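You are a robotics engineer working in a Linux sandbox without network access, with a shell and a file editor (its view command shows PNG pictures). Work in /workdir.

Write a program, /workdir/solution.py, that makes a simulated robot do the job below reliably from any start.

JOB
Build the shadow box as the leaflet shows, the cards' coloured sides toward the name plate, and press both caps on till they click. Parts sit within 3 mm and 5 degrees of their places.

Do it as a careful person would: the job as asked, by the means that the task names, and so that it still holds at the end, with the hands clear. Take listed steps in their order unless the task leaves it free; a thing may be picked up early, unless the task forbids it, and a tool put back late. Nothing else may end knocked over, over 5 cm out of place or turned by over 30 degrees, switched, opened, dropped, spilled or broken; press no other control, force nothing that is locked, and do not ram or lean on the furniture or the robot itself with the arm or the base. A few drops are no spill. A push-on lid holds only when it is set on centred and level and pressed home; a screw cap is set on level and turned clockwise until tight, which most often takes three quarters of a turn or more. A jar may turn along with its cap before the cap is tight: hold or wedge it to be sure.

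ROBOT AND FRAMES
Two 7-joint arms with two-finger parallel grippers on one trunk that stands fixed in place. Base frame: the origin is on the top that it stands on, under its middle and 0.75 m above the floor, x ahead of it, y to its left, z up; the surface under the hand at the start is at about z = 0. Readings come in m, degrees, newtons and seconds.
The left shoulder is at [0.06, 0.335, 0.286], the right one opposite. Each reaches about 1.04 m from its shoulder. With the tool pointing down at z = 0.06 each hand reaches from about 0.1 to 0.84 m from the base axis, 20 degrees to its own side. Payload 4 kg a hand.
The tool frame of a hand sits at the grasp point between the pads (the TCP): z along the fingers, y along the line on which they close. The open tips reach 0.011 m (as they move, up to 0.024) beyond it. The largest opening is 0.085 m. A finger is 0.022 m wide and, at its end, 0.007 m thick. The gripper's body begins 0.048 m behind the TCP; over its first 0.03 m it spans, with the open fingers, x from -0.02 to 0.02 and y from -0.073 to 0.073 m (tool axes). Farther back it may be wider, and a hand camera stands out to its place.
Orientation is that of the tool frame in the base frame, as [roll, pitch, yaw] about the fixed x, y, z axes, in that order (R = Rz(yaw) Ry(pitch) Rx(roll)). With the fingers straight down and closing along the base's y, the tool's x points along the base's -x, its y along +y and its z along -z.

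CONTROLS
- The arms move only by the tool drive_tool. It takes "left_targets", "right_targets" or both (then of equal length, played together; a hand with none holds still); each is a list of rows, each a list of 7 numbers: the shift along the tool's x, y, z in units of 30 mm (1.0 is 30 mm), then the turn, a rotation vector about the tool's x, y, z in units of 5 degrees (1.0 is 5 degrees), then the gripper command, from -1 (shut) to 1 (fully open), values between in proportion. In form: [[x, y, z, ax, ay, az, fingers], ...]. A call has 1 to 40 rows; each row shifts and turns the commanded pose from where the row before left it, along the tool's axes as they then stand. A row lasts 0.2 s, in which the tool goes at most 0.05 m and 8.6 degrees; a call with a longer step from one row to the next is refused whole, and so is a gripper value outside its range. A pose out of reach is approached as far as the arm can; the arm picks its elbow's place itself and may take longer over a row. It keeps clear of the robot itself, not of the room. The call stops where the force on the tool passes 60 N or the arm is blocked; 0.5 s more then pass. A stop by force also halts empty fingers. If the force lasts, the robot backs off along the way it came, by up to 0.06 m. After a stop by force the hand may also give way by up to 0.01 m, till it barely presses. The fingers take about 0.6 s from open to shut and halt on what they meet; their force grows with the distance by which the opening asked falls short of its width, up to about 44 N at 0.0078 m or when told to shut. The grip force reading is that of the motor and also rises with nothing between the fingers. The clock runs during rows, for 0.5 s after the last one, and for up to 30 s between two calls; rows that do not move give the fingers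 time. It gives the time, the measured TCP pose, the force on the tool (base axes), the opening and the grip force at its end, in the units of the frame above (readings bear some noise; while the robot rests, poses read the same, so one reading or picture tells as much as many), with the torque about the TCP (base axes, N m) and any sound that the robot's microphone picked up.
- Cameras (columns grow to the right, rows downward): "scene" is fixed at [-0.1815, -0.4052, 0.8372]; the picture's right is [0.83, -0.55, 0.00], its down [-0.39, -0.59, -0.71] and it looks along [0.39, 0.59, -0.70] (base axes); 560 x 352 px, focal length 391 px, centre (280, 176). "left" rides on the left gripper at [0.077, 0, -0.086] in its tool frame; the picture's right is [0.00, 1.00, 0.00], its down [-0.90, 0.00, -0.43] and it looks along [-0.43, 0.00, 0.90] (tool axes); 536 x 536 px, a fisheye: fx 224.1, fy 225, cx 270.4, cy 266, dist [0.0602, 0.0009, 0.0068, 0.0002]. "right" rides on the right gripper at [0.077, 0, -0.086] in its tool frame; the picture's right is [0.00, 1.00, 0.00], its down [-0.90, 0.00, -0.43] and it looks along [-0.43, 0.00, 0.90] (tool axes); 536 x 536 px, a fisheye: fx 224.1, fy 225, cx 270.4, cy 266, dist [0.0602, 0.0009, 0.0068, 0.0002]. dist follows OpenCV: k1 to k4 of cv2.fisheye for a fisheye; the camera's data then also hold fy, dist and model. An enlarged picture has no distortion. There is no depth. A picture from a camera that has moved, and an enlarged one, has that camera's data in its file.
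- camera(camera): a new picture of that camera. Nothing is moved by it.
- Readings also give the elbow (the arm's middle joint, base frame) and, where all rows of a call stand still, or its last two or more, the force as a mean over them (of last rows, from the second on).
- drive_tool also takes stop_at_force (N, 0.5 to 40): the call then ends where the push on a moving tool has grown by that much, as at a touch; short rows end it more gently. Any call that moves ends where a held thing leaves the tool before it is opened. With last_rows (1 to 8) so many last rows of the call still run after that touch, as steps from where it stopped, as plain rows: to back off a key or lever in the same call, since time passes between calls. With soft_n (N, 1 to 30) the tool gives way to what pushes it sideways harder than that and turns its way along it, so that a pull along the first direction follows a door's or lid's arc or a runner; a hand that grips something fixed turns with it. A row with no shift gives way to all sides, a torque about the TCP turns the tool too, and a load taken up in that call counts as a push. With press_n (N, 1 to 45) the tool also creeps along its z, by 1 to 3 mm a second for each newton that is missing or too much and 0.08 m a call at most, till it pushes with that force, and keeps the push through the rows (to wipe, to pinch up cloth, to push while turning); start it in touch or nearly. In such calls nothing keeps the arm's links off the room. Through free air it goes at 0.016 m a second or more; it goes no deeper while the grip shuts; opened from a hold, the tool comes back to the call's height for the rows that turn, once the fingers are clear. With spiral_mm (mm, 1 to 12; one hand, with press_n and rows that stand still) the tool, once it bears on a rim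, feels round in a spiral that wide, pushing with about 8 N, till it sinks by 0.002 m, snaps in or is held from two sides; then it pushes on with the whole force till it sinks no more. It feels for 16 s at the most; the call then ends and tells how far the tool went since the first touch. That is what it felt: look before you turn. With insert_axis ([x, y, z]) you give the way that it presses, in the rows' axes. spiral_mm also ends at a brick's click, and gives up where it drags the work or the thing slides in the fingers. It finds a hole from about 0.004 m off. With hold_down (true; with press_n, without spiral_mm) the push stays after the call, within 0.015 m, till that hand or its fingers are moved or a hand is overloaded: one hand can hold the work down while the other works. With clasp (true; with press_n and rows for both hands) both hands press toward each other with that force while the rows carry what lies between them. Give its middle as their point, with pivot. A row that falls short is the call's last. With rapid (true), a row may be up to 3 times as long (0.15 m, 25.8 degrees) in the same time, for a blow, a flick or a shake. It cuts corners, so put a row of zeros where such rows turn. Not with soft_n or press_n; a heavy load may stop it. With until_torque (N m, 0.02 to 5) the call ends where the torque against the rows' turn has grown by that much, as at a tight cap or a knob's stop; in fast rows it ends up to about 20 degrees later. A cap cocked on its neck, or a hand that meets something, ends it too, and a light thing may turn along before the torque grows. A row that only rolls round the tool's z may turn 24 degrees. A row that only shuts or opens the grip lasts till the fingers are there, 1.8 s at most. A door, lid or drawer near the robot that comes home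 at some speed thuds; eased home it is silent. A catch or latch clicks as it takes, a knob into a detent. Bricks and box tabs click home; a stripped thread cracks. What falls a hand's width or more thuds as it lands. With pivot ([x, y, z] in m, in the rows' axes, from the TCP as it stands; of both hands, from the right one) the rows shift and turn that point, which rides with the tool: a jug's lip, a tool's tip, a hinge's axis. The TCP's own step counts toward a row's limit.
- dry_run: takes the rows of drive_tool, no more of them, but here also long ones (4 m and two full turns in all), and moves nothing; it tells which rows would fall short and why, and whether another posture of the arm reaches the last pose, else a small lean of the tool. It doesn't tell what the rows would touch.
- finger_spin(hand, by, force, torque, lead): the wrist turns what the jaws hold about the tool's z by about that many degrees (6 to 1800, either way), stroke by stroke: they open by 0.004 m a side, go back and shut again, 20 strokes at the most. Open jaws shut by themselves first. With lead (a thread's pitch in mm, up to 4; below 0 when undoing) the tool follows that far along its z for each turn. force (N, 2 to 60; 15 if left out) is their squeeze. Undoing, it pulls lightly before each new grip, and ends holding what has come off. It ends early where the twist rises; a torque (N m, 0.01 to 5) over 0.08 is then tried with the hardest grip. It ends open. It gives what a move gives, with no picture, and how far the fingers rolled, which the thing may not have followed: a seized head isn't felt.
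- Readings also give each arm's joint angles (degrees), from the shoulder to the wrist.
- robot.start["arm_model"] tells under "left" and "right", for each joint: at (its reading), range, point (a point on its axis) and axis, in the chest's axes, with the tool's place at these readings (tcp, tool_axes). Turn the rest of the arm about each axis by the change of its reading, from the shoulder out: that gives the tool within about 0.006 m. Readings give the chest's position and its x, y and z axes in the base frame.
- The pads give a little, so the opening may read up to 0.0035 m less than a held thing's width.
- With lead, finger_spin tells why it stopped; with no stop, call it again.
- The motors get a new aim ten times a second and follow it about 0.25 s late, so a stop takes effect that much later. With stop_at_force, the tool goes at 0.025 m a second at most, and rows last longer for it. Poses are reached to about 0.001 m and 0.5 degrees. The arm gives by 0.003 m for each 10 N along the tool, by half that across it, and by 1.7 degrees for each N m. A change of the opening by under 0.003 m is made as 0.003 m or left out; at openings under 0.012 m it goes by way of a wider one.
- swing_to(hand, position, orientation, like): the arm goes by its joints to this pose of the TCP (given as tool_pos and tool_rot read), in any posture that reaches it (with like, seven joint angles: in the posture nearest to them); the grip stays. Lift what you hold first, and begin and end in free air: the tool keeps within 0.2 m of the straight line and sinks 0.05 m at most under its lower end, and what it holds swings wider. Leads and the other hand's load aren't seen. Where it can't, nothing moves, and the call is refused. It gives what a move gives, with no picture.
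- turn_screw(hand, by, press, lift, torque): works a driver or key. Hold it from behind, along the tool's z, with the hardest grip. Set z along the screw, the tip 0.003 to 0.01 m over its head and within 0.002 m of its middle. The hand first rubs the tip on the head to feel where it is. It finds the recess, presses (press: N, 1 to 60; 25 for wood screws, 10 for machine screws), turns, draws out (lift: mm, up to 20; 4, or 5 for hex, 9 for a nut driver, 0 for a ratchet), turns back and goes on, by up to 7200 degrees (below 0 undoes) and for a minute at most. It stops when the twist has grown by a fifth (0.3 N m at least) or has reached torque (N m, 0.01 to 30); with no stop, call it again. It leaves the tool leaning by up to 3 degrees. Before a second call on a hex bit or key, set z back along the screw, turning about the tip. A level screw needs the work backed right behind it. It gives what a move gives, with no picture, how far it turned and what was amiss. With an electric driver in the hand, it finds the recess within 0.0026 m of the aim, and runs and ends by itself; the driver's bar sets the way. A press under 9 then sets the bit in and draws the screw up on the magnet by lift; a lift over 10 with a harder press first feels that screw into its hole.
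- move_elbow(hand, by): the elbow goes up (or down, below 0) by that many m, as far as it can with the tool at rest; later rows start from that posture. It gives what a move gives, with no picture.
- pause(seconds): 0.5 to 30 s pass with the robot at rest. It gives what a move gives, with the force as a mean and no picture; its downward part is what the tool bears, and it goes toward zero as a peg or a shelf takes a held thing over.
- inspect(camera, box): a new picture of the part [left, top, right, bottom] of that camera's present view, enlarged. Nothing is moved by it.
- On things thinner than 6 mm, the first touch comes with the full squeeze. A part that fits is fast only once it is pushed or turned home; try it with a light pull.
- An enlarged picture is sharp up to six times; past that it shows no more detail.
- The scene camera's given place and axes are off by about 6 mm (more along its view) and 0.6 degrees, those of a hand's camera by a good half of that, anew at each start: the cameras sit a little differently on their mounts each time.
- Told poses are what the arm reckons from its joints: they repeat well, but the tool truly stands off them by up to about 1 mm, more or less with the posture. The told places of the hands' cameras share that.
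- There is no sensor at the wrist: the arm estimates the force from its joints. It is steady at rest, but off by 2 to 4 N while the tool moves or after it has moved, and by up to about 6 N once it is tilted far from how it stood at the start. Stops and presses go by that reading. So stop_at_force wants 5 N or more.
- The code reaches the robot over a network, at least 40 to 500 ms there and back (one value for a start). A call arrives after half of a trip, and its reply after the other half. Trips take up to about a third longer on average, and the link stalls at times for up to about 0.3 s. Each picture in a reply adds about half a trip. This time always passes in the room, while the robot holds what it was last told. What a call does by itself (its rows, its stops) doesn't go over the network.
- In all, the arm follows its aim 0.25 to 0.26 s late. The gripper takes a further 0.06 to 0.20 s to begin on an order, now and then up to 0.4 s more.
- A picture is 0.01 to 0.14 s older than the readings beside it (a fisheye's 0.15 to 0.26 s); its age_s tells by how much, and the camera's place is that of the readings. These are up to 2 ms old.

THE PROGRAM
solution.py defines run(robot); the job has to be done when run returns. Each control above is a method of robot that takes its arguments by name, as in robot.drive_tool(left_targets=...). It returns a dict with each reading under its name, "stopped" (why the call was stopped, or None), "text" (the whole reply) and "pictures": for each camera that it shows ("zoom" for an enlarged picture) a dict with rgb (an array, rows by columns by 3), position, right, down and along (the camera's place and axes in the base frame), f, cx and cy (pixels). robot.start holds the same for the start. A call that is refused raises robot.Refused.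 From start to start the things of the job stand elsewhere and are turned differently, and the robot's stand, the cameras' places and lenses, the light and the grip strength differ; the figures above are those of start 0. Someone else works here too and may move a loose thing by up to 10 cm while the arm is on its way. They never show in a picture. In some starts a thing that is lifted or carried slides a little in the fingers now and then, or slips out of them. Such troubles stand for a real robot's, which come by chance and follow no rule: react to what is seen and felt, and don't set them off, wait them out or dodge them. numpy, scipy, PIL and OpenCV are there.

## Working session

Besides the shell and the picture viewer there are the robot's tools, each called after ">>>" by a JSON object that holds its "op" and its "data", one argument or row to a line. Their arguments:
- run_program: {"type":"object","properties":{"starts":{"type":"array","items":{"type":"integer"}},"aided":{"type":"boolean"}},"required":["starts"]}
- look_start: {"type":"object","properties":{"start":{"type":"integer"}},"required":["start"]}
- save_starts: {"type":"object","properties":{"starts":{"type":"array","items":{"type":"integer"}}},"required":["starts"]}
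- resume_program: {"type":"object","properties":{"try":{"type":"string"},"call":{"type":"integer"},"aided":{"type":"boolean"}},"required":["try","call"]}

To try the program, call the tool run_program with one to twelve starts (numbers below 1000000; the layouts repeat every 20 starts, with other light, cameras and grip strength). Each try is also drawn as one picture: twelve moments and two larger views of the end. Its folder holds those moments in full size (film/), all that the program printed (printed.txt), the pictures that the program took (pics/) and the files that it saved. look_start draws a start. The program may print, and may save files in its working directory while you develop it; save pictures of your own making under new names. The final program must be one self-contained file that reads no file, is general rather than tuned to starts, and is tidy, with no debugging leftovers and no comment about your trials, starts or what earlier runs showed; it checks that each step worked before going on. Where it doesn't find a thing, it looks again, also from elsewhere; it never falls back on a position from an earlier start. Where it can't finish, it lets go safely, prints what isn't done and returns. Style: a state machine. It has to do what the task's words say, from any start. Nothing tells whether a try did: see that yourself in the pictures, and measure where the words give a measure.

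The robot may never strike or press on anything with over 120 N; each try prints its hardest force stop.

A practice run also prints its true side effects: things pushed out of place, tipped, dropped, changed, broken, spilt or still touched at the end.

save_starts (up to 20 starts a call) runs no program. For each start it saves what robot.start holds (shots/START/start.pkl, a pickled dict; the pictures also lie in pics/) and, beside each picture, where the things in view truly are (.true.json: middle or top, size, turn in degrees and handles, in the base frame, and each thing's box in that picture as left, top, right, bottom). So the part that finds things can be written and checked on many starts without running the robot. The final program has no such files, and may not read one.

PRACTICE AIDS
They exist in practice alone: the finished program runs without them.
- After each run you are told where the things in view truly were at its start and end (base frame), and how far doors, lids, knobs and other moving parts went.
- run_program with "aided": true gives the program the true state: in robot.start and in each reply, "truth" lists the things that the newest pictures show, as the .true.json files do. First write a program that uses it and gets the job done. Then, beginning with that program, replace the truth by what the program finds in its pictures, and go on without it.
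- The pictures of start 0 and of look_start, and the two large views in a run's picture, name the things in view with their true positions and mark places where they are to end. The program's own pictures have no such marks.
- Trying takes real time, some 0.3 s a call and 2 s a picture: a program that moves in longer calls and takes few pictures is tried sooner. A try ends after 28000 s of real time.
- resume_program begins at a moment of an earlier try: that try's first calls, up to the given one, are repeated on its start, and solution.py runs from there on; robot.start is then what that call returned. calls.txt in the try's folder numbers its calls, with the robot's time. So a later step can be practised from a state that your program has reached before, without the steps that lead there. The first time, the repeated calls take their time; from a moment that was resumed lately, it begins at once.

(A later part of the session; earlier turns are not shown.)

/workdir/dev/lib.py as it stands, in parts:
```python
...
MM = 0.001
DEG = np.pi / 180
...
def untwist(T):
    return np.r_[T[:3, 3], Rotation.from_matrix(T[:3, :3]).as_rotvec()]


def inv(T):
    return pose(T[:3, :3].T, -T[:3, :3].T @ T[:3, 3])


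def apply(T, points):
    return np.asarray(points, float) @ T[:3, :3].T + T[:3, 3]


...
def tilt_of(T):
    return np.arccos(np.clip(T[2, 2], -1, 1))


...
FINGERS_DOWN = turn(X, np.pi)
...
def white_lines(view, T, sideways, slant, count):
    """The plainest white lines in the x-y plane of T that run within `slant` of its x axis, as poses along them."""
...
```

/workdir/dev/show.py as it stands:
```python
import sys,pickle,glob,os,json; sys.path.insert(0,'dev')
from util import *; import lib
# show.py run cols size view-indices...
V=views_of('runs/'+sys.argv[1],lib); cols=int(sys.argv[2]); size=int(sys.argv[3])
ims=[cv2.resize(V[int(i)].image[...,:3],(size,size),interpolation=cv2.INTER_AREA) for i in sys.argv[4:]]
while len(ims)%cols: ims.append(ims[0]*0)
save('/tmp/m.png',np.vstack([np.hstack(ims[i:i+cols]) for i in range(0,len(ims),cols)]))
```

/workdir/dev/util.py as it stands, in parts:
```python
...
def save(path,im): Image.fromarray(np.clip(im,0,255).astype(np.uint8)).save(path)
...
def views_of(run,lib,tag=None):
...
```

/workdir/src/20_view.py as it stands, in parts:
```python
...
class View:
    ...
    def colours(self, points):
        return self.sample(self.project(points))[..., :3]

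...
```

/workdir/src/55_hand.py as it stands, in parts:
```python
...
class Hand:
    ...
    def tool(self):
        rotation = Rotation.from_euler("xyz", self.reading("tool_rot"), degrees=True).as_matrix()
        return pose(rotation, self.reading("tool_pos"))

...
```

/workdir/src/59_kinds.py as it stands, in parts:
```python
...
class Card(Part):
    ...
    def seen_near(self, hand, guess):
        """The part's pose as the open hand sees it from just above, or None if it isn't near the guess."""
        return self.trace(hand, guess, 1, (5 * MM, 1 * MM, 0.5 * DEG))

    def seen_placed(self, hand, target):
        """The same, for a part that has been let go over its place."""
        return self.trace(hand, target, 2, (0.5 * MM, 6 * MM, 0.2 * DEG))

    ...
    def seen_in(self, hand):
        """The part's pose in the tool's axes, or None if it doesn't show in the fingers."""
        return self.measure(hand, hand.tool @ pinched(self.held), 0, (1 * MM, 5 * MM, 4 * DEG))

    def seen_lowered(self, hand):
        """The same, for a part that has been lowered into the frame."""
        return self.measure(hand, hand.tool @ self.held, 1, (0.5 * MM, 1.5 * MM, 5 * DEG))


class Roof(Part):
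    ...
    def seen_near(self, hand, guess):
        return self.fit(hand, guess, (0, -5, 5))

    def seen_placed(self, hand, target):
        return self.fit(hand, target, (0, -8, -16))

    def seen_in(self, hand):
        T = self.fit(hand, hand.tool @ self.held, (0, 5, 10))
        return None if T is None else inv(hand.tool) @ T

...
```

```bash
            return self.setback(f"the {hand.side} camera doesn't see the frame well", self.find_frame)
        hand.calibrated = True
        return self.next_part

    def stand_guesses(self, cards):
        """Where the stand may be: first where it was seen last, then wherever a lookout shows its like."""
        if self.stand is not None:
            yield self.stand
        places = [self.stand_places[card] for card in cards if card in self.stand_places]
        layers = stand_layers(places or np.arange(-3, 4) * STAND_PITCH)
        for hand, _ in self.overviews(0.3):
            hits = search(hand.look(), layers, np.arange(0, 360, 2) * DEG, TABLE, count=40)
            _, guess = max(hits, key=lambda hit: (apart(hit[1], self.frame)[0] > 0.16, hit[0]))
            view = hand.look(apply(raised(guess, STAND_TOP), STAND_BOX * 1.25))
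            yaws = yaw_of(guess) + np.arange(-8, 9) * DEG
            yield raised(search(view, layers, yaws, around(guess, 0.2), cell=2 * MM)[0][1], STAND_TOP)

    def survey(self, stand):
        """Looks at the stand from two sides, and closely at each card on it. Gives what `read_card` tells of each."""
        views, readings = [], []
        for lean in (0.22, -0.22):
            hand = self.watch(stand[:3, 3], 0.28, lean * stand[:3, 1] - Z, 12 * DEG)
            if hand is None:
                return []
            views.append(hand.look(apply(stand, STAND_BOX)))
        for T in standing_cards(views, stand):
            close = hand.look([T[:3, 3]])
            facings = [read_card([close] + views, T @ turn(Z, yaw), 3 * MM) for yaw in (0, np.pi)]
            readings.append({name: min((facing[name] for facing in facings), key=lambda reading: reading[0]) for name in CARD_NAMES})
            note("edge", untwist(inv(stand) @ T) * S6, np.array([m for m, _ in readings[-1].values()]))
        return readings

    def find_cards(self):
        """Finds the cards that are left on the stand: their places, their colours and the way they face."""
        cards = [card for card in self.cards if not card.fitted]
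        for stand in self.stand_guesses(cards):
            readings = [[reading[card.colour] for card in cards] for reading in self.survey(stand)]
            misses = np.reshape([miss + 0.5 * (not in_stand(T)) for row in readings for miss, T in row], (-1, len(cards)))
            found = {cards[column]: readings[row][column][1]
                     for row, column in zip(*linear_sum_assignment(np.minimum(misses, 3))) if misses[row, column] < 3}
            if cards[0] in found:
                for card in cards:
                    card.pose = found.get(card)
                self.stand, self.stand_places = stand, {card: (inv(stand) @ T)[1, 3] for card, T in found.items()}
                self.room.parts_end = max(stand[0, 3] + 0.15, self.frame[0, 3] + 0.1)
                return self.reach
        raise Trouble("it isn't on the stand")

    def seek_roof(self, rest, first):
        """The pose of the roof, which rests at about that height."""
        for hand, _ in self.overviews(first):
            for _, guess in search(hand.look(), roof_layers(rest), np.arange(0, 180, 4) * DEG, TABLE, count=3):
                guess = raised(guess, rest)
                seen = lock_roof(hand.look(apply(guess, ROOF_RIM * 1.3)), guess)
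                if seen is not None:
                    return seen
        raise Trouble("the roof is nowhere to be seen")

    def find_roof(self):
        self.roof.pose = self.seek_roof(ROOF_REST, -0.3)
        return self.reach

    def find_roofed_frame(self):
        seen = levelled(self.seek_roof(WALL_TOP, self.frame[1, 3]), 0)
        self.frame = min((seen, seen @ turn(Z, np.pi)), key=lambda T: apart(T, self.frame)[1])
        return self.next_part

    def find_caps(self):
        caps = [cap for cap in self.caps if not cap.fitted]
        for hand, middle in self.overviews(-0.3):
            view = hand.look(middle + box_corners((-0.22, -0.26, 0), (0.22, 0.26, 0)))
            spots = [T[:3, 3] for score, T in search(view, CAP_LAYERS, [0], TABLE, count=8, cell=1.5 * MM)
                     if score > 0.25 and not covered(view, self.frame, T[:3, 3])]
            found = []
            for spot in spots[:4]:
                if len(found) < len(caps) and all(np.linalg.norm((T[:3, 3] - spot)[:2]) > 15 * MM for T in found):
                    hand = self.watch(spot, 0.3, spread=35 * DEG)
                    T = hand and lock_cap(hand.look(spot + box_corners((-0.04, -0.04, 0), (0.04, 0.04, 0.03))), spot)
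                    found += [] if T is None else [T]
            note('caps', [untwist(T) * S6 for T in found])
            for cap, T in itertools.zip_longest(caps, sorted(found, key=tilt_of)):
                cap.pose = T
            if found:
                return self.reach
        raise Trouble("it is nowhere to be seen")

    # Bringing a part to the frame

    def reach(self):
        """Brings a hand over the next part, in a posture from which it can carry the part all the way."""
        part = self.part
        self.room.parts_end = max(self.room.parts_end, part.pose[0, 3] + 0.04)
        for plan in make_plans(self.hands, part, self.frame):
            hand = plan.hand
            hand.other.park()
            hand.opening = part.opening
            with contextlib.suppress(Trouble):
                hand.travel(part.lift(0.04) @ part.pose @ plan.grip, plan.joints)
                if hand.in_reach(plan.route(self.frame)):
                    self.plan = plan
                    return self.pick
            note('refused')
            part.refused.add(plan.key)
        raise Trouble("no hand can carry it to its place")

    def pick(self):
        part, plan, hand = self.part, self.plan, self.plan.hand
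        hand.set_opening(part.opening)
        part.pose = part.seen_near(hand, part.pose)
        if part.pose is None:
            raise Trouble("it isn't where it was")
        grasp = part.pose @ plan.grip
        hand.settle(part.lift(0.02) @ grasp, [(0, 0, finger_reach(0))])
        if hand.move(part.lift(-0.02) @ hand.aim, speed=0.02, stop_at_force=8):
            if apart(hand.tool, grasp)[0] > 6 * MM:
                raise Trouble("something is in the fingers' way")
            hand.go(part.lift(1.5 * MM) @ hand.aim)
        held = inv(hand.tool) @ part.pose
        hand.set_opening(0)
        note('gap', hand.gap)
        if not part.width / 2 < hand.gap < part.width + 2 * MM:
            raise Trouble("the fingers missed it")
        part.held = held
        hand.go(part.lift(0.03) @ hand.aim, speed=0.06, rest=0)
        hand.go(plan.over(part.pose, part.up) @ inv(held), rest=0)
        return self.carry

    def carry(self):
        plan, hand = self.plan, self.plan.hand
        hand.go(*plan.way(hand.aim @ inv(plan.grip), plan.hover(self.frame) @ inv(self.part.held) @ inv(plan.grip)))
        return self.line_up

    def line_up(self):
        """Measures the frame and the part in the fingers afresh, and brings the part right over its seat."""
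        part, plan, hand = self.part, self.plan, self.plan.hand
        if not self.holding:
            raise Trouble("it has slipped out")
        frame = part.frame_seen(hand, self.frame, plan.seat)
        if frame is None:
            return self.setback("the frame isn't where it was", self.follow_frame)
        self.frame = frame
        held = part.seen_in(hand)
        if held is None:
            raise Trouble("it doesn't show in the fingers")
        part.held, self.at_seat = held, True
        hand.go(plan.over(self.target) @ inv(held), speed=0.1, rest=0)
        return {Card: self.insert_card, Roof: self.lay_roof, Cap: self.set_cap}[type(part)]

    # Fitting it

    def lower_to(self, height, speed, force=7):
        """Lowers the held part till it is that far above its seat, or till it touches. Gives how far short it stays."""
        hand = self.plan.hand

        def short():
            return (hand.tool @ self.part.held)[2, 3] - self.target[2, 3] - height

        hand.move(raised(hand.aim, -short()), speed=speed, stop_at_force=force)
        note('short', short() * 1e3)
        if not self.holding:
            raise Trouble("it has slipped out")
        return short()

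    def swung(self):
        """Whether the part has turned in the fingers, as it does when it catches on something."""
        before, now = self.part.held, self.part.seen_lowered(self.plan.hand)
        if now is not None and apart(before, now)[1] > 2.5 * DEG:
            self.part.held = now
        return now is None or self.part.held is now

    def insert_card(self):
        card, hand, mouth = self.part, self.plan.hand, WALL_TOP - FLOOR
        hand.settle(raised(self.target, mouth + 10 * MM) @ inv(card.held), apply(card.held, CARD_CORNERS[::2]))
        if self.lower_to(mouth - 14 * MM, 0.025) > 3 * MM or self.swung():
            raise Trouble("it catches on the mouth of its slot")
        if all(self.lower_to(self.plan.let_go_height + 1.5 * MM, 0.1, force) > 12 * MM for force in (7, 12)):
            raise Trouble("it sticks in its slot")
        return self.let_go

    def lay_roof(self):
        roof, hand = self.part, self.plan.hand
        holes = [(x, 0, 0) for x in (-PIN_X, PIN_X)]
        hand.settle(raised(self.target, PIN_TOP - WALL_TOP + 8 * MM) @ inv(roof.held), apply(roof.held, holes))
        if self.lower_to(1 * MM, 0.015) > 3 * MM or self.swung():
            raise Trouble("it catches on a pin")
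        return self.let_go

    def set_cap(self):
        cap, hand = self.part, self.plan.hand
        hand.heard = hand.other.heard = ""
        hand.settle(raised(self.target, PIN_TOP - ROOF_TOP + 8 * MM) @ inv(cap.held), [cap.held[:3, 3]])
        if self.lower_to(2.5 * MM, 0.01) > 3 * MM:
            raise Trouble("it catches on its pin")
        return self.let_go

    def let_go(self):
        part, hand = self.part, self.plan.hand
        hand.set_opening(part.loose)
        part.held = None
        hand.go(raised(hand.aim, 0.05))
        hand.set_opening(part.opening)
        return self.check_seat

    def check_seat(self):
        """Looks whether the part sits in its place, from elsewhere if need be. One that sits awry is taken up again."""
        part, self.at_seat = self.part, False
        seen = part.seen_placed(self.plan.hand, self.target)
        for distance in (0.2, 0.26):
            if seen is None:
                hand = self.watch(self.target[:3, 3], distance, spread=35 * DEG)
                seen = hand and part.seen_placed(hand, self.target)
        if seen is None:
            raise Trouble("it isn't in its place")
        if not part.sits(seen, self.target):
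            part.pose, part.opening = seen, part.loose
            return self.setback("it sits awry", self.reach)
        if isinstance(part, Cap):
            return self.press_cap
        part.fitted = True
        return self.next_part

    def press_cap(self):
        """Presses the cap home with the shut fingertips, harder and harder till it clicks."""
        cap, crown, self.at_seat = self.part, apply(self.target, CAP_HEIGHT * Z), True
        choices = []
        for hand, heading, lean in itertools.product(self.hands, np.arange(12) * 30 * DEG, np.array([0, 10, -10]) * DEG):
            T = tips_at(crown, heading, lean)
            strain = hand.strain([raised(T, 0.05), T], hand.obstacles(False))[0]
            choices.append((strain + 3 * abs(lean) + hand.parked + 0.1 * apart(hand.aim, T)[1], hand, T))
        _, hand, T = min(choices, key=lambda choice: choice[0])
        hand.other.park()
        hand.opening = 0.0
        hand.travel(raised(T, 0.03))
        seen = cap.seen_near(hand, self.target)
        if seen is None or not cap.sits(seen, self.target):
            raise Trouble("it isn't on its pin")
        for force in (15, 25, 35):
            hand.settle(raised(T, 8 * MM), [(0, 0, finger_reach(0))])
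            hand.move(raised(hand.aim, -10 * MM), speed=0.01, stop_at_force=6)
            hand.press(force)
            note('press', force, hand.heard)
            if "snap" in hand.heard + hand.other.heard:
                hand.go(raised(T, 0.03))
                cap.twin.seats = [seat for seat in cap.twin.seats if seat[0, 3] * self.plan.seat[0, 3] < 0]
                cap.fitted, cap.pose, self.at_seat = True, None, False
                return self.next_part
        raise Trouble("it doesn't click")

    # Recovering and ending

    def lift_clear(self):
        hand = self.plan.hand
        lowest = apply(hand.aim @ self.part.held, self.part.corners)[:, 2].min()
        hand.go(raised(hand.aim, max(0.0, CARRY_HEIGHT - lowest)), speed=0.08)

    def draw_back(self):
        """Lifts the held part clear, to try again."""
        self.lift_clear()
        return self.carry

    def look_again(self):
        """With nothing in the fingers: takes the hands up and forgets where the part was."""
        part = self.part
        part.pose = part.held = None
        for hand in self.hands:
            if hand.opening < part.loose:
                hand.set_opening(part.loose)
            hand.rise()
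        return self.check_seat if self.at_seat else self.next_part

    def follow_frame(self):
        """Finds the frame anew. A card leaves the camera its view; the roof or a cap is put back first."""
        if isinstance(self.part, Card):
            seen = lock_frame(self.plan.hand.look(), self.frame)
            self.frame = self.frame if seen is None else levelled(seen, 0)
            return self.carry
        self.put_back()
        return self.find_roofed_frame if self.roof.fitted else self.find_frame

    def put_back(self):
        part, plan, hand = self.part, self.plan, self.plan.hand
        self.lift_clear()
        hand.go(*plan.way(hand.aim @ inv(plan.grip), plan.over(part.pose, part.up) @ inv(part.held) @ inv(plan.grip), back=True))
        hand.move(part.lift(MM) @ part.pose @ inv(part.held), speed=0.1, stop_at_force=7)
        hand.set_opening(part.opening)
        part.held, self.at_seat = None, False

    def wind_up(self):
        """Sets down what is still held, takes the hands clear and tells what is left undone."""
        if self.open_parts and self.holding:
            with contextlib.suppress(Trouble, self.robot.Refused):
                self.put_back()
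        for hand in self.hands:
            with contextlib.suppress(self.robot.Refused):
                if self.open_parts:
                    hand.set_opening(max(hand.opening, self.part.opening))
                hand.rise()
        if self.open_parts:
            print("Not fitted:", ", ".join(part.name for part in self.open_parts))
        else:
            print("The shadow box is built, and both caps have clicked.")


def run(robot):
    Job(robot).run()
E
python - <<'E'
p='/workdir/src/55_hand.py'; s=open(p).read()
old=s[s.index('    def press(self'):s.index('    def rise(self')]
new='''    def press(self, force):
        """Pushes along the fingers till that force is reached, and takes the push off again."""
        self.drive([self.aim] * 10, press_n=force)
        self.move(self.aim @ shift(z=-0.01 - 0.7 * MM * force), speed=0.06)
        self.aim = self.tool

'''
open(p,'w').write(s.replace(old,new))
p='/workdir/dev/smoke.py'; s=open(p).read()
i=s.index('def rs(views,place)'); j=s.index("over('lock_frame'")
s=s[:i]+'''def rc(views,guess,sideways):
    n=min(CARDS,key=lambda n:apart(CARDS[n],guess)[0]); b=bad()
    if sideways>0.005: return {m:(5. if b else 0,guess) for m in CARD_NAMES}
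    return {m:(0 if m==n and apart(CARDS[n],guess)[1]<1 else 5.,guess) for m in CARD_NAMES}
over('search',srch); over('read_card',rc); over('standing_cards',lambda v,st:[T for n,T in CARDS.items() if not bad()])
over('fit_outline',lambda v,o,st,*a,**k:(st,0.0 if bad() else 1.0))
over('fit_corners',lambda v,gs,c,*a:(gs@turn(Y,0.1) if bad() else gs,np.ones(len(c),bool)))
'''+s[j:]
s=s.replace("over('lock_roof',lambda *a,**k:None if bad() else ROOF)","over('lock_roof',lambda v,g:None if bad() else ROOF if g[2,3]<0.1 else raised(FRAME,WALL_TOP))")
s=s.replace("j.part.width if j.open_parts and j.part.held is not None and not (r[6]==-1 and self.gap[h]==0) else 0)","j.part.width if j.open_parts and (j.part.held is not None or TAG[0]=='pick') and not (r[6]==-1 and self.gap[h]==0) else 0)")
open(p,'w').write(s)
p='/workdir/dev/debug.py'; s=open(p).read()
s=s.replace("if k not in('twin','seats')","if k not in('twin','seats','refused')").replace("round(p.spin/DEG),p.detour)","round(p.spin/DEG),p.detour,p.stand_off,p.let_go_height)")
open(p,'w').write(s)
E
dev/mklib.sh; dev/build.sh dev/debug.py dev/exp4.py; python dev/smoke.py 8 2>&1 | tail; python dev/smoke.py 12 0.1 2>&1 | tail -40
```

```text
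The shadow box is built, and both caps have clicked.
smoke ok 9
blue card: the left hand was stopped: the held thing left
blue card: it catches on the mouth of its slot
pink card: it sits awry
pink card: the frame isn't where it was
pink card: it doesn't show in the fingers
pink card: it catches on the mouth of its slot
red card: the right hand was stopped: the held thing left
red card: it catches on the mouth of its slot
red card: the frame isn't where it was
red card: it catches on the mouth of its slot
red card: it sits awry
red card: it doesn't show in the fingers
purple card: it isn't where it was
purple card: something is in the fingers' way
teal card: it catches on the mouth of its slot
teal card: it catches on the mouth of its slot
gold card: it doesn't show in the fingers
first cap: something is in the fingers' way
first cap: the left hand was stopped: the held thing left
first cap: it isn't on its pin
first cap: it isn't on its pin
second cap: it sits awry
The shadow box is built, and both caps have clicked.
smoke ok 14
```

```bash
cd /workdir; (time python dev/t_cardplan.py 0 20) 2>&1 | tail -30; python dev/t_plan.py
```

```text
0 blu l l10 e-105 s0.0 h0 n6 | pin l l19 e-105 s0.0 h0 n6 | ora l l0 e-105 s0.0 h0 n6 | red l l27 e-105 s0.3 h0 n6 | pur l l0 e105 s0.0 h0 n6 | tea l l27 e-105 s0.0 h0 n6 | gol l l0 e-105 s0.0 h0 n6
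1 blu l l0 e105 s0.0 h0 n6 | pin l l0 e105 s0.0 h0 n6 | ora l l0 e105 s0.0 h0 n6 | red r l0 e-105 s0.0 h0 n6 | pur l l0 e105 s0.0 h0 n6 | tea r l0 e-105 s0.0 h0 n6 | gol l l0 e105 s0.0 h0 n6
2 blu l l0 e-105 s0.0 h0 n6 | pin r l27 e105 s0.0 h0 n6 | ora l l0 e105 s0.0 h0 n6 | red r l27 e122 s0.2 h0 n6 | pur l l0 e-105 s0.0 h0 n6 | tea l l27 e122 s0.1 h0 n6 | gol l l10 e105 s0.1 h0 n6
3 blu l l0 e105 s0.0 h0 n6 | pin r l10 e105 s0.0 h0 n6 | ora l l0 e105 s0.0 h0 n6 | red r l19 e122 s0.2 h0 n6 | pur l l0 e105 s0.0 h0 n6 | tea r l0 e105 s0.2 h0 n6 | gol r l10 e105 s0.0 h0 n6
4 blu l l0 e-105 s0.0 h0 n6 | pin l l0 e105 s0.0 h0 n6 | ora l l0 e-105 s0.0 h0 n6 | red r l0 e-105 s0.1 h0 n6 | pur l l0 e-105 s0.0 h0 n6 | tea l l0 e105 s0.2 h0 n6 | gol l l0 e-105 s0.0 h0 n6
5 blu l l0 e-105 s0.0 h0 n6 | pin r l0 e-105 s0.0 h0 n6 | ora l l0 e105 s0.0 h0 n6 | red r l0 e-105 s0.4 h0 n6 | pur l l0 e105 s0.1 h0 n6 | tea r l0 e-105 s0.0 h0 n6 | gol l l0 e105 s0.1 h0 n6
6 blu l l0 e-105 s0.0 h0 n6 | pin r l0 e105 s0.0 h0 n6 | ora l l0 e-105 s0.0 h0 n6 | red r l19 e105 s0.1 h0 n6 | pur l l0 e-105 s0.0 h0 n6 | tea r l0 e105 s0.1 h0 n6 | gol r l0 e105 s0.0 h0 n6
7 blu l l0 e-105 s0.0 h0 n6 | pin l l0 e-105 s0.0 h0 n6 | ora l l0 e-105 s0.0 h0 n6 | red l l19 e105 s0.0 h0 n6 | pur l l0 e-105 s0.0 h0 n6 | tea l l0 e105 s0.0 h0 n6 | gol l l0 e-105 s0.0 h0 n6
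8 blu l l0 e-105 s0.0 h0 n6 | pin r l0 e-105 s0.3 h0 n6 | ora l l0 e-105 s0.0 h0 n6 | red r l10 e105 s0.5 h0 n6 | pur l l0 e-105 s0.0 h0 n6 | tea r l0 e-105 s0.3 h0 n6 | gol l l0 e105 s0.1 h0 n6
9 blu l l0 e105 s0.0 h0 n6 | pin r l27 e105 s0.3 h0 n6 | ora l l0 e105 s0.0 h0 n6 | red r l19 e155 s0.7 h0 n6 | pur l l0 e105 s0.0 h0 n6 | tea r l27 e105 s0.8 h0 n6 | gol l l0 e105 s0.2 h0 n6
10 blu l l0 e-105 s0.0 h0 n6 | pin l l19 e105 s0.4 h0 n6 | ora l l0 e-105 s0.0 h0 n6 | red r l19 e155 s0.5 h0 n6 | pur l l0 e-105 s0.0 h0 n6 | tea r l19 e105 s0.6 h0 n6 | gol l l0 e105 s0.2 h0 n6
11 blu l l0 e-105 s0.0 h0 n6 | pin l l27 e-105 s0.3 h0 n6 | ora l l0 e-105 s0.0 h0 n6 | red l l27 e-155 s0.7 h0 n6 | pur l l0 e-105 s0.0 h0 n6 | tea l l27 e-140 s0.3 h0 n6 | gol l l0 e-105 s0.2 h0 n6
12 blu l l0 e-105 s0.0 h0 n6 | pin r l27 e105 s0.1 h0 n6 | ora l l0 e105 s0.0 h0 n6 | red r l27 e155 s0.5 h0 n6 | pur l l0 e105 s0.0 h0 n6 | tea r l27 e105 s0.4 h0 n6 | gol l l0 e105 s0.2 h0 n6
13 blu l l0 e105 s0.0 h0 n6 | pin l l0 e105 s0.1 h0 n6 | ora l l0 e105 s0.0 h0 n6 | red l l27 e105 s0.4 h0 n6 | pur l l0 e105 s0.0 h0 n6 | tea l l27 e105 s0.1 h0 n6 | gol l l0 e105 s0.0 h0 n6
14 blu l l0 e105 s0.0 h0 n6 | pin l l0 e105 s0.0 h0 n6 | ora l l0 e105 s0.0 h0 n6 | red l l10 e105 s0.1 h0 n6 | pur l l0 e105 s0.0 h0 n6 | tea l l0 e105 s0.0 h0 n6 | gol l l0 e105 s0.0 h0 n6
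15 blu l l0 e-105 s0.0 h0 n6 | pin l l0 e-105 s0.0 h0 n6 | ora l l0 e-105 s0.0 h0 n6 | red r l0 e-105 s0.0 h0 n6 | pur l l0 e-105 s0.0 h0 n6 | tea l l0 e-105 s0.0 h0 n6 | gol l l0 e105 s0.0 h0 n6
16 blu l l0 e-105 s0.0 h0 n6 | pin r l0 e-105 s0.0 h0 n6 | ora l l0 e105 s0.0 h0 n6 | red l l27 e105 s0.2 h0 n6 | pur l l0 e-105 s0.0 h0 n6 | tea r l0 e-105 s0.2 h0 n6 | gol l l0 e105 s0.1 h0 n6
17 blu l l0 e105 s0.0 h0 n6 | pin l l0 e105 s0.0 h0 n6 | ora l l0 e105 s0.0 h0 n6 | red l l0 e105 s0.0 h0 n6 | pur l l0 e105 s0.0 h0 n6 | tea l l0 e105 s0.0 h0 n6 | gol l l0 e105 s0.0 h0 n6
18 blu l l0 e-105 s0.0 h0 n6 | pin l l10 e-105 s0.2 h0 n6 | ora l l0 e105 s0.0 h0 n6 | red l l10 e-140 s0.6 h15 n6 | pur l l0 e105 s0.1 h0 n6 | tea l l10 e-105 s0.7 h30 n6 | gol l l10 e105 s0.2 h0 n6
19 blu l l0 e-105 s0.0 h0 n6 | pin l l27 e-105 s0.1 h0 n6 | ora l l0 e-105 s0.0 h0 n6 | red l l27 e-155 s0.1 h0 n6 | pur l l0 e-105 s0.0 h0 n6 | tea l l27 e-105 s0.3 h0 n6 | gol l l0 e-105 s0.1 h0 n6

real	0m17.868s
user	0m17.984s
sys	0m0.076s
0 roof l l0 s0.0 n6 | firs l l0 s0.0 n6 | firs l l0 s0.2 n6 | seco l l0 s0.0 n6 | seco l l0 s0.2 n6 0.3
1 roof r l0 s0.0 n6 | firs l l0 s0.0 n6 | firs l l0 s0.0 n6 | seco r l0 s0.0 n6 | seco r l0 s0.0 n6 0.3
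2 roof l l0 s0.0 n6 | firs l l0 s0.0 n6 | firs l l0 s0.0 n6 | seco l l0 s0.0 n6 | seco l l0 s0.0 n6 0.3
3 roof l l0 s0.1 n6 | firs l l0 s0.4 n6 | firs l l0 s0.4 n6 | seco l l20 s0.4 n6 | seco l l20 s0.4 n6 0.2
4 roof r l0 s0.0 n6 | firs l l0 s0.0 n6 | firs l l0 s0.1 n6 | seco l l20 s0.0 n6 | seco l l20 s0.0 n6 0.5
5 roof r l0 s0.2 n6 | firs l l0 s0.0 n6 | firs l l0 s0.6 n6 | seco l l0 s0.4 n6 | seco l l0 s0.6 n6 0.3
6 roof r l0 s0.2 n4 | firs l l0 s0.0 n6 | firs l l0 s0.0 n6 | seco l l0 s0.0 n6 | seco l l0 s0.0 n6 0.3
7 roof l l0 s0.0 n6 | firs l l0 s0.0 n6 | firs l l0 s0.0 n6 | seco l l0 s0.0 n6 | seco l l0 s0.0 n6 0.4
8 roof r l0 s0.5 n6 | firs l l0 s0.0 n6 | firs l l0 s0.3 n6 | seco r l40 s0.3 n6 | seco r l50 s0.1 n4 0.2
9 roof r l0 s0.1 n4 | firs l l0 s0.2 n6 | firs l l0 s0.0 n6 | seco l l0 s0.2 n6 | seco l l0 s0.0 n6 0.4
10 roof l l0 s0.0 n6 | firs l l0 s0.0 n6 | firs l l0 s0.0 n6 | seco l l0 s0.0 n6 | seco l l0 s0.0 n6 0.3
11 roof l l0 s0.0 n6 | firs l l0 s0.0 n6 | firs l l0 s0.0 n6 | seco l l0 s0.0 n6 | seco l l0 s0.0 n6 0.3
12 roof l l0 s0.0 n6 | firs l l0 s0.1 n6 | firs l l0 s0.1 n6 | seco l l20 s0.1 n6 | seco l l20 s0.1 n6 0.2
13 roof l l0 s0.1 n6 | firs l l0 s0.0 n6 | firs l l0 s0.0 n6 | seco l l0 s0.0 n6 | seco l l0 s0.0 n6 0.3
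14 roof l l0 s0.0 n6 | firs l l0 s0.0 n6 | firs l l0 s0.0 n6 | seco r l0 s0.3 n6 | seco r l0 s0.3 n6 0.3
15 roof r l0 s0.0 n6 | firs l l0 s0.2 n6 | firs l l0 s0.2 n6 | seco r l0 s0.3 n6 | seco r l0 s0.3 n6 0.2
16 roof l l0 s0.0 n6 | firs l l0 s0.1 n6 | firs l l0 s0.1 n6 | seco l l0 s0.0 n6 | seco l l0 s0.0 n6 0.3
17 roof r l0 s0.0 n6 | firs l l0 s0.1 n6 | firs l l0 s0.1 n6 | seco r l0 s0.3 n6 | seco r l0 s0.3 n6 0.2
18 roof l l0 s0.0 n6 | firs r l0 s0.2 n6 | firs l l0 s0.0 n6 | seco l l0 s0.3 n6 | seco l l0 s0.0 n6 0.3
19 roof l l0 s0.0 n6 | firs l l0 s0.0 n6 | firs r l0 s0.1 n6 | seco l l0 s0.0 n6 | seco r l0 s0.1 n6 0.4
```

```bash
cd /workdir; cat > dev/t_trace.py <<'E'
import sys,pickle,time,os; sys.path.insert(0,'dev')
from util import *; import lib; from lib import *
np.set_printoptions(suppress=True,linewidth=200,precision=1)
lib.note=lambda *a: OUT.append(' '.join(str(x) for x in a))
class H:
    def __init__(s,v): s.v=v; s.tool=v.tool; s.eye=v.eye
    def look(s,p=None): return s.v
mode=sys.argv[1]
for run in sys.argv[2:]:
    V=views_of(run,lib)
    for i,v in enumerate(V):
        j=v.meta['job']
        if not j or not j['part'] or 'colour' not in j['part']: continue
        p=j['part']; c=Card(p['colour']); c.held=p['held']; OUT=[]
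        lean=tilt_of(v.tool@FINGERS_DOWN)/DEG
        if mode=='pick' and v.tag=='pick': c.seen_near(H(v),p['pose'])
        elif mode=='seat' and v.tag in('insert_card','check_seat') and p['held'] is None: c.seen_placed(H(v),j['frame']@j['seat'])
        elif mode=='held' and v.tag=='line_up' and V[i-1].tag=='line_up' and V[i-1].meta['clock']==v.meta['clock']: c.seen_in(H(v))
        elif mode=='low' and v.tag=='insert_card' and p['held'] is not None: c.seen_lowered(H(v))
        else: continue
        print(run[5:],i,p['colour'][:4],f'l{lean:.0f}',' | '.join(OUT).replace('card ','').replace('  ',' ').replace(' True','T').replace('False','F')[:170])
E
python dev/t_trace.py pick runs/015_start{0,8,12,19}; python dev/t_trace.py seat runs/015_start{0,5,12,19}
```

```text
015_start0 13 blue l0 read [ 0. -0.6 0.  0.  0.  0. ] [0. 6. 6.6 6.6 6.6 6.6 1.9] | seen [ 0.9 -0.6 0.1 0. -0.  0. ] [TT]
015_start0 18 pink l0 read [ 0. -0.2 0.  0.  0. -0.1] [5. 0.2 5. 3.1 5. 5. 5. ] | seen [ 0.1 -0.2 0.1 -0. -0. -0.1] [TT]
015_start0 23 oran l0 read [-0. -0.8 0.  0.  0.  0. ] [1.2 5. 0.1 3.3 5. 5. 3.2] | seen [ 0.5 -0.8 -0. -0.  0.  0. ] [TT]
015_start0 28 red l15 read [-0. -0.5 0.  0.  0. -0.1] [5.9 3.3 3.3 0. 5. 5. 5. ] | seen [-0.2 -0.5 -0. -0. -0. -0.1] [TT]
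015_start0 33 purp l0 read [-0. -0.7 0.  0.  0. -0. ] [0.2 5. 5. 5. 0.6 5. 5. ] | seen [ 0.8 -0.7 -0.2 0.  0.1 -0. ] [TT]
015_start0 38 teal l15 read [-0. -1.1 0.  0.  0. -0.3] [6. 5. 5. 5. 5. 1.2 5. ] | seen [ 0.6 -1.1 0.  0.  0. -0.3] [TT]
015_start0 43 gold l0 read [-0. -0.6 0.  0.  0. -0.7] [4. 5. 2.6 5. 5. 5. 0.4] | seen [ 0.5 -0.6 0.1 -0. -0. -0.7] [TT]
015_start8 13 blue l0 read [ 0. -0.1 0.  0.  0.  0.1] [0.3 7.8 8.8 8.8 8.8 8.8 4.5] | seen [ 0.7 -0.1 0.1 -0.  0.  0.1] [TT]
015_start8 18 pink l0 read [ 0. -1.4 0.  0.  0.  0.3] [5. 0.3 5. 3.7 5. 5. 5. ] | seen [ 0.3 -1.4 -0.1 0. -0.  0.3] [TT]
015_start8 23 oran l0 read [ 0. -1.1 0.  0.  0.  0.3] [6. 5. 0.1 3.2 5. 5. 3.3] | seen [ 0.2 -1.1 0.1 -0.  0.  0.3] [TT]
015_start8 27 oran l0 read [ 0. -0.3 0.  0.  0.  0. ] [4.6 4.8 0.1 3.2 5. 5. 3.2] | seen [ 0.1 -0.3 0.2 -0.  0.1 0. ] [TT]
015_start12 13 blue l0 read [ 0.  0.2 0.  0.  0. -0. ] [0.1 6. 6. 6. 6. 6. 6. ] | seen [ 0.  0.2 0.1 -0. -0. -0. ] [TT]
015_start12 18 pink l0 read [ 0. -0.3 0.  0.  0. -0.1] [4.7 0.1 5. 5. 5. 5. 4.7] | seen [-0.1 -0.3 0.3 0.  0.1 -0.1] [TT]
015_start12 23 oran l0 read [0. 0. 0. 0. 0. 0.1] [5.6 5. 0. 3.3 5. 5. 3.2] | seen [ 0.1 0.  0.7 -0.  0.3 0.1] [TT]
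015_start12 28 red l15 read [ 0. -0.4 0.  0.  0. -0.1] [8.8 3.4 3.3 0. 5. 5. 5. ] | seen [-0.3 -0.4 0.3 0.  0.2 -0.1] [TT]
015_start12 39 purp l0 read [0. 0.1 0. 0. 0. 0. ] [6. 5. 5. 5. 1.3 5. 5. ] | seen [-0.1 0.1 0.1 -0.  0.  0. ] [TT]
015_start12 44 teal l0 read [ 0. -0.3 0.  0.  0. -0. ] [4.3 5. 5. 5. 5. 1.2 5. ] | seen [-0.1 -0.3 0.4 0.  0.2 -0. ] [TT]
015_start12 49 gold l0 read [-0. -0.4 0.  0.  0.  0. ] [4.5 5. 2.4 5. 5. 5. 0.5] | seen [ 0. -0.4 -0. -0.  0.  0. ] [T F]
015_start19 13 blue l0 read [ 0.  0.5 0.  0.  0. -0. ] [0. 6. 6. 6. 6. 6. 6.] | seen [-0.3 0.5 -0.  0.  0. -0. ] [TT]
015_start0 17 blue l0 read [ 0. -0.4 0.  0.  0. -0. ] [0.3 5.1 6. 6. 6. 6. 2.1] | seen [ 0. -0.4 0.5 -0. -0. -0. ] [T]
015_start0 22 pink l0 read [ 0. -0. 0. 0. 0. 0.] [5. 6. 6. 6. 6. 6. 3.5]
015_start0 27 oran l1 read [-0.  0.5 0.  0.  0. -0.2] [5. 5. 0.1 3.3 5. 5. 3.2] | seen [-0.  0.5 0.3 -0. -0. -0.2] [T]
015_start0 32 red l13 read [-0.  1.  0.  0.  0. -0.3] [5. 3.4 3. 0.3 5. 5. 5. ] | seen [-0.  1.  0.2 -0. -0. -0.3] [T]
015_start0 37 purp l0 read [-0.  0.6 0.  0.  0. -0. ] [5.9 5. 5. 5. 0.9 5. 5. ] | seen [-0.  0.6 -0.  0.  0. -0. ] [T]
015_start0 42 teal l14 read [-0.  0.5 0.  0.  0. -0.6] [5. 5. 5. 5. 5. 0.2 5. ] | seen [-0.  0.5 -1.  0.  0. -0.6] [T]
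015_start0 47 gold l1 read [-0.  0.6 0.  0.  0. -0.1] [5. 5. 2.2 5. 5. 5. 0.9] | seen [-0.  0.6 0.4 -0. -0. -0.1] [T]
015_start5 20 blue l2 read [-0.  0.6 0.  0.  0. -0. ] [0.1 9. 9. 9. 9. 8.5 9. ] | seen [-0.  0.6 1.  0.  0. -0. ] [T]
015_start5 29 pink l0 read [ 0.  0.3 0.  0.  0. -0.1] [5. 0.1 5. 3.7 5. 5. 4.9] | seen [ 0.  0.3 0.6 -0. -0. -0.1] [T]
015_start5 34 oran l0 read [ 0. -0.1 0.  0.  0.  0.2] [7.1 5. 0.1 3.3 5. 5. 3.2] | seen [ 0. -0.1 0.4 0. -0.  0.2] [T]
015_start5 39 red l1 read [0. 0.2 0. 0. 0. 0. ] [5. 3.2 3.3 0.1 5. 5. 5. ] | seen [ 0.  0.2 0.5 0. -0.  0. ] [T]
015_start5 44 purp l1 read [ 0.  0.4 0.  0.  0. -0. ] [5. 5. 5. 5. 0.9 5. 5. ] | seen [-0.  0.4 0.  0.  0. -0. ] [T]
015_start5 49 teal l1 read [0. 0. 0. 0. 0. 0.1] [3.6 5. 5. 5. 5. 1.1 5. ] | seen [ 0.  0.  0.6 0. -0.  0.1] [T]
015_start5 54 gold l1 read [-0. -0.6 0.  0.  0.  0. ] [5. 5. 2.5 5. 5. 5. 0.5] | seen [-0. -0.6 0.4 -0.  0.  0. ] [T]
015_start12 17 blue l0 read [ 0. -0.1 0.  0.  0. -0. ] [0. 4.7 6. 6. 6. 6. 1.6] | seen [ 0. -0.1 1. -0. -0. -0. ] [T]
015_start12 22 pink l2 read [ 0. -0.6 0.  0.  0.  0.7] [4.1 3.7 7.8 7.4 7.8 7.8 6.8]
015_start12 27 oran l0 read [-0.  0.4 0.  0.  0.  0. ] [7.2 5. 0.2 3.6 5. 5. 2.9] | seen [-0.  0.4 0.5 -0.  0.  0. ] [T]
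015_start12 38 red l13 read [0. 0.6 0. 0. 0. 0.2] [5.8 2.7 3.1 0.1 5. 5. 5. ] | seen [ 0.  0.6 0.1 -0.  0.  0.2] [T]
015_start12 43 purp l1 read [-0. -0.2 0.  0.  0. -0. ] [6. 5. 5. 5. 0.9 5. 5. ] | seen [-0. -0.2 0.6 0.  0. -0. ] [T]
015_start12 48 teal l1 read [0. 0.5 0. 0. 0. 0.2] [5. 5. 5. 5. 5. 1. 5.] | seen [-0.  0.5 0.2 -0.  0.  0.2] [T]
015_start12 53 gold l0 read [0. 0.2 0. 0. 0. 0.1] [4.5 5. 2.6 5. 5. 5. 0.4] | seen [-0.  0.2 1.1 -0.  0.  0.1] [T]
```

```bash
cd /workdir; python dev/show.py 015_start0 1 536 22; cp /tmp/m.png /tmp/m1.png; python dev/show.py 015_start12 1 536 22; python - <<'E'
from PIL import Image
a=Image.open('/tmp/m1.png');b=Image.open('/tmp/m.png');c=Image.new('RGB',(1072,536));c.paste(a,(0,0));c.paste(b,(536,0));c.save('/tmp/m.png')
E
cat > /tmp/t2.py <<'E'
import sys; sys.path.insert(0,'dev')
from util import *; import lib; from lib import *
np.set_printoptions(suppress=True,linewidth=200,precision=1)
for run,i in (('015_start0',22),('015_start12',22),('015_start5',29)):
    v=views_of('runs/'+run,lib)[i]; j=v.meta['job']; T=j['frame']@j['seat']
    print(run,apply(inv(T),v.eye)*1e3,[untwist(inv(T)@l)[[1,5]]*[1e3,57.3] for l in white_lines(v,T,8*MM,3*DEG,2)])
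    for y in np.arange(-3,3.1,.5): print(y,np.median(v.colours(apply(T,[(x,y*MM,0) for x in np.linspace(-.07,.07,40)])),0).round(),end='; ')
    print()
E
python /tmp/t2.py
```

```text
015_start0 [-98.3   3.4 149.1] [array([1.6, 0. ]), array([ 5.6, -3. ])]
-3.0 [31. 24. 18.]; -2.5 [29. 23. 17.]; -2.0 [28. 22. 17.]; -1.5 [27. 21. 17.]; -1.0 [28. 21. 16.]; -0.5 [31. 16. 12.]; 0.0 [140.  97.  93.]; 0.5 [221. 157. 154.]; 1.0 [218. 152. 149.]; 1.5 [218. 173. 161.]; 2.0 [227. 208. 184.]; 2.5 [220. 209. 184.]; 3.0 [193. 183. 163.]; 
015_start12 [115.6  -1.5 150. ] [array([0.1, 0. ]), array([ 4.1, -3. ])]
-3.0 [94. 78. 63.]; -2.5 [94. 78. 65.]; -2.0 [96. 71. 63.]; -1.5 [169. 139. 144.]; -1.0 [254. 220. 233.]; -0.5 [252. 218. 229.]; 0.0 [253. 235. 240.]; 0.5 [255. 254. 254.]; 1.0 [255. 254. 254.]; 1.5 [224. 221. 221.]; 2.0 [67. 63. 62.]; 2.5 [32. 29. 27.]; 3.0 [28. 26. 24.]; 
015_start5 [-92.7   0.7 148.2] [array([0.3, 0. ]), array([ 4.3, -3. ])]
-3.0 [72. 57. 42.]; -2.5 [73. 56. 43.]; -2.0 [71. 51. 41.]; -1.5 [101.  72.  70.]; -1.0 [232. 172. 176.]; -0.5 [240. 170. 173.]; 0.0 [233. 171. 171.]; 0.5 [250. 216. 208.]; 1.0 [241. 222. 210.]; 1.5 [248. 238. 229.]; 2.0 [76. 68. 63.]; 2.5 [38. 31. 25.]; 3.0 [38. 31. 24.]; 
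```

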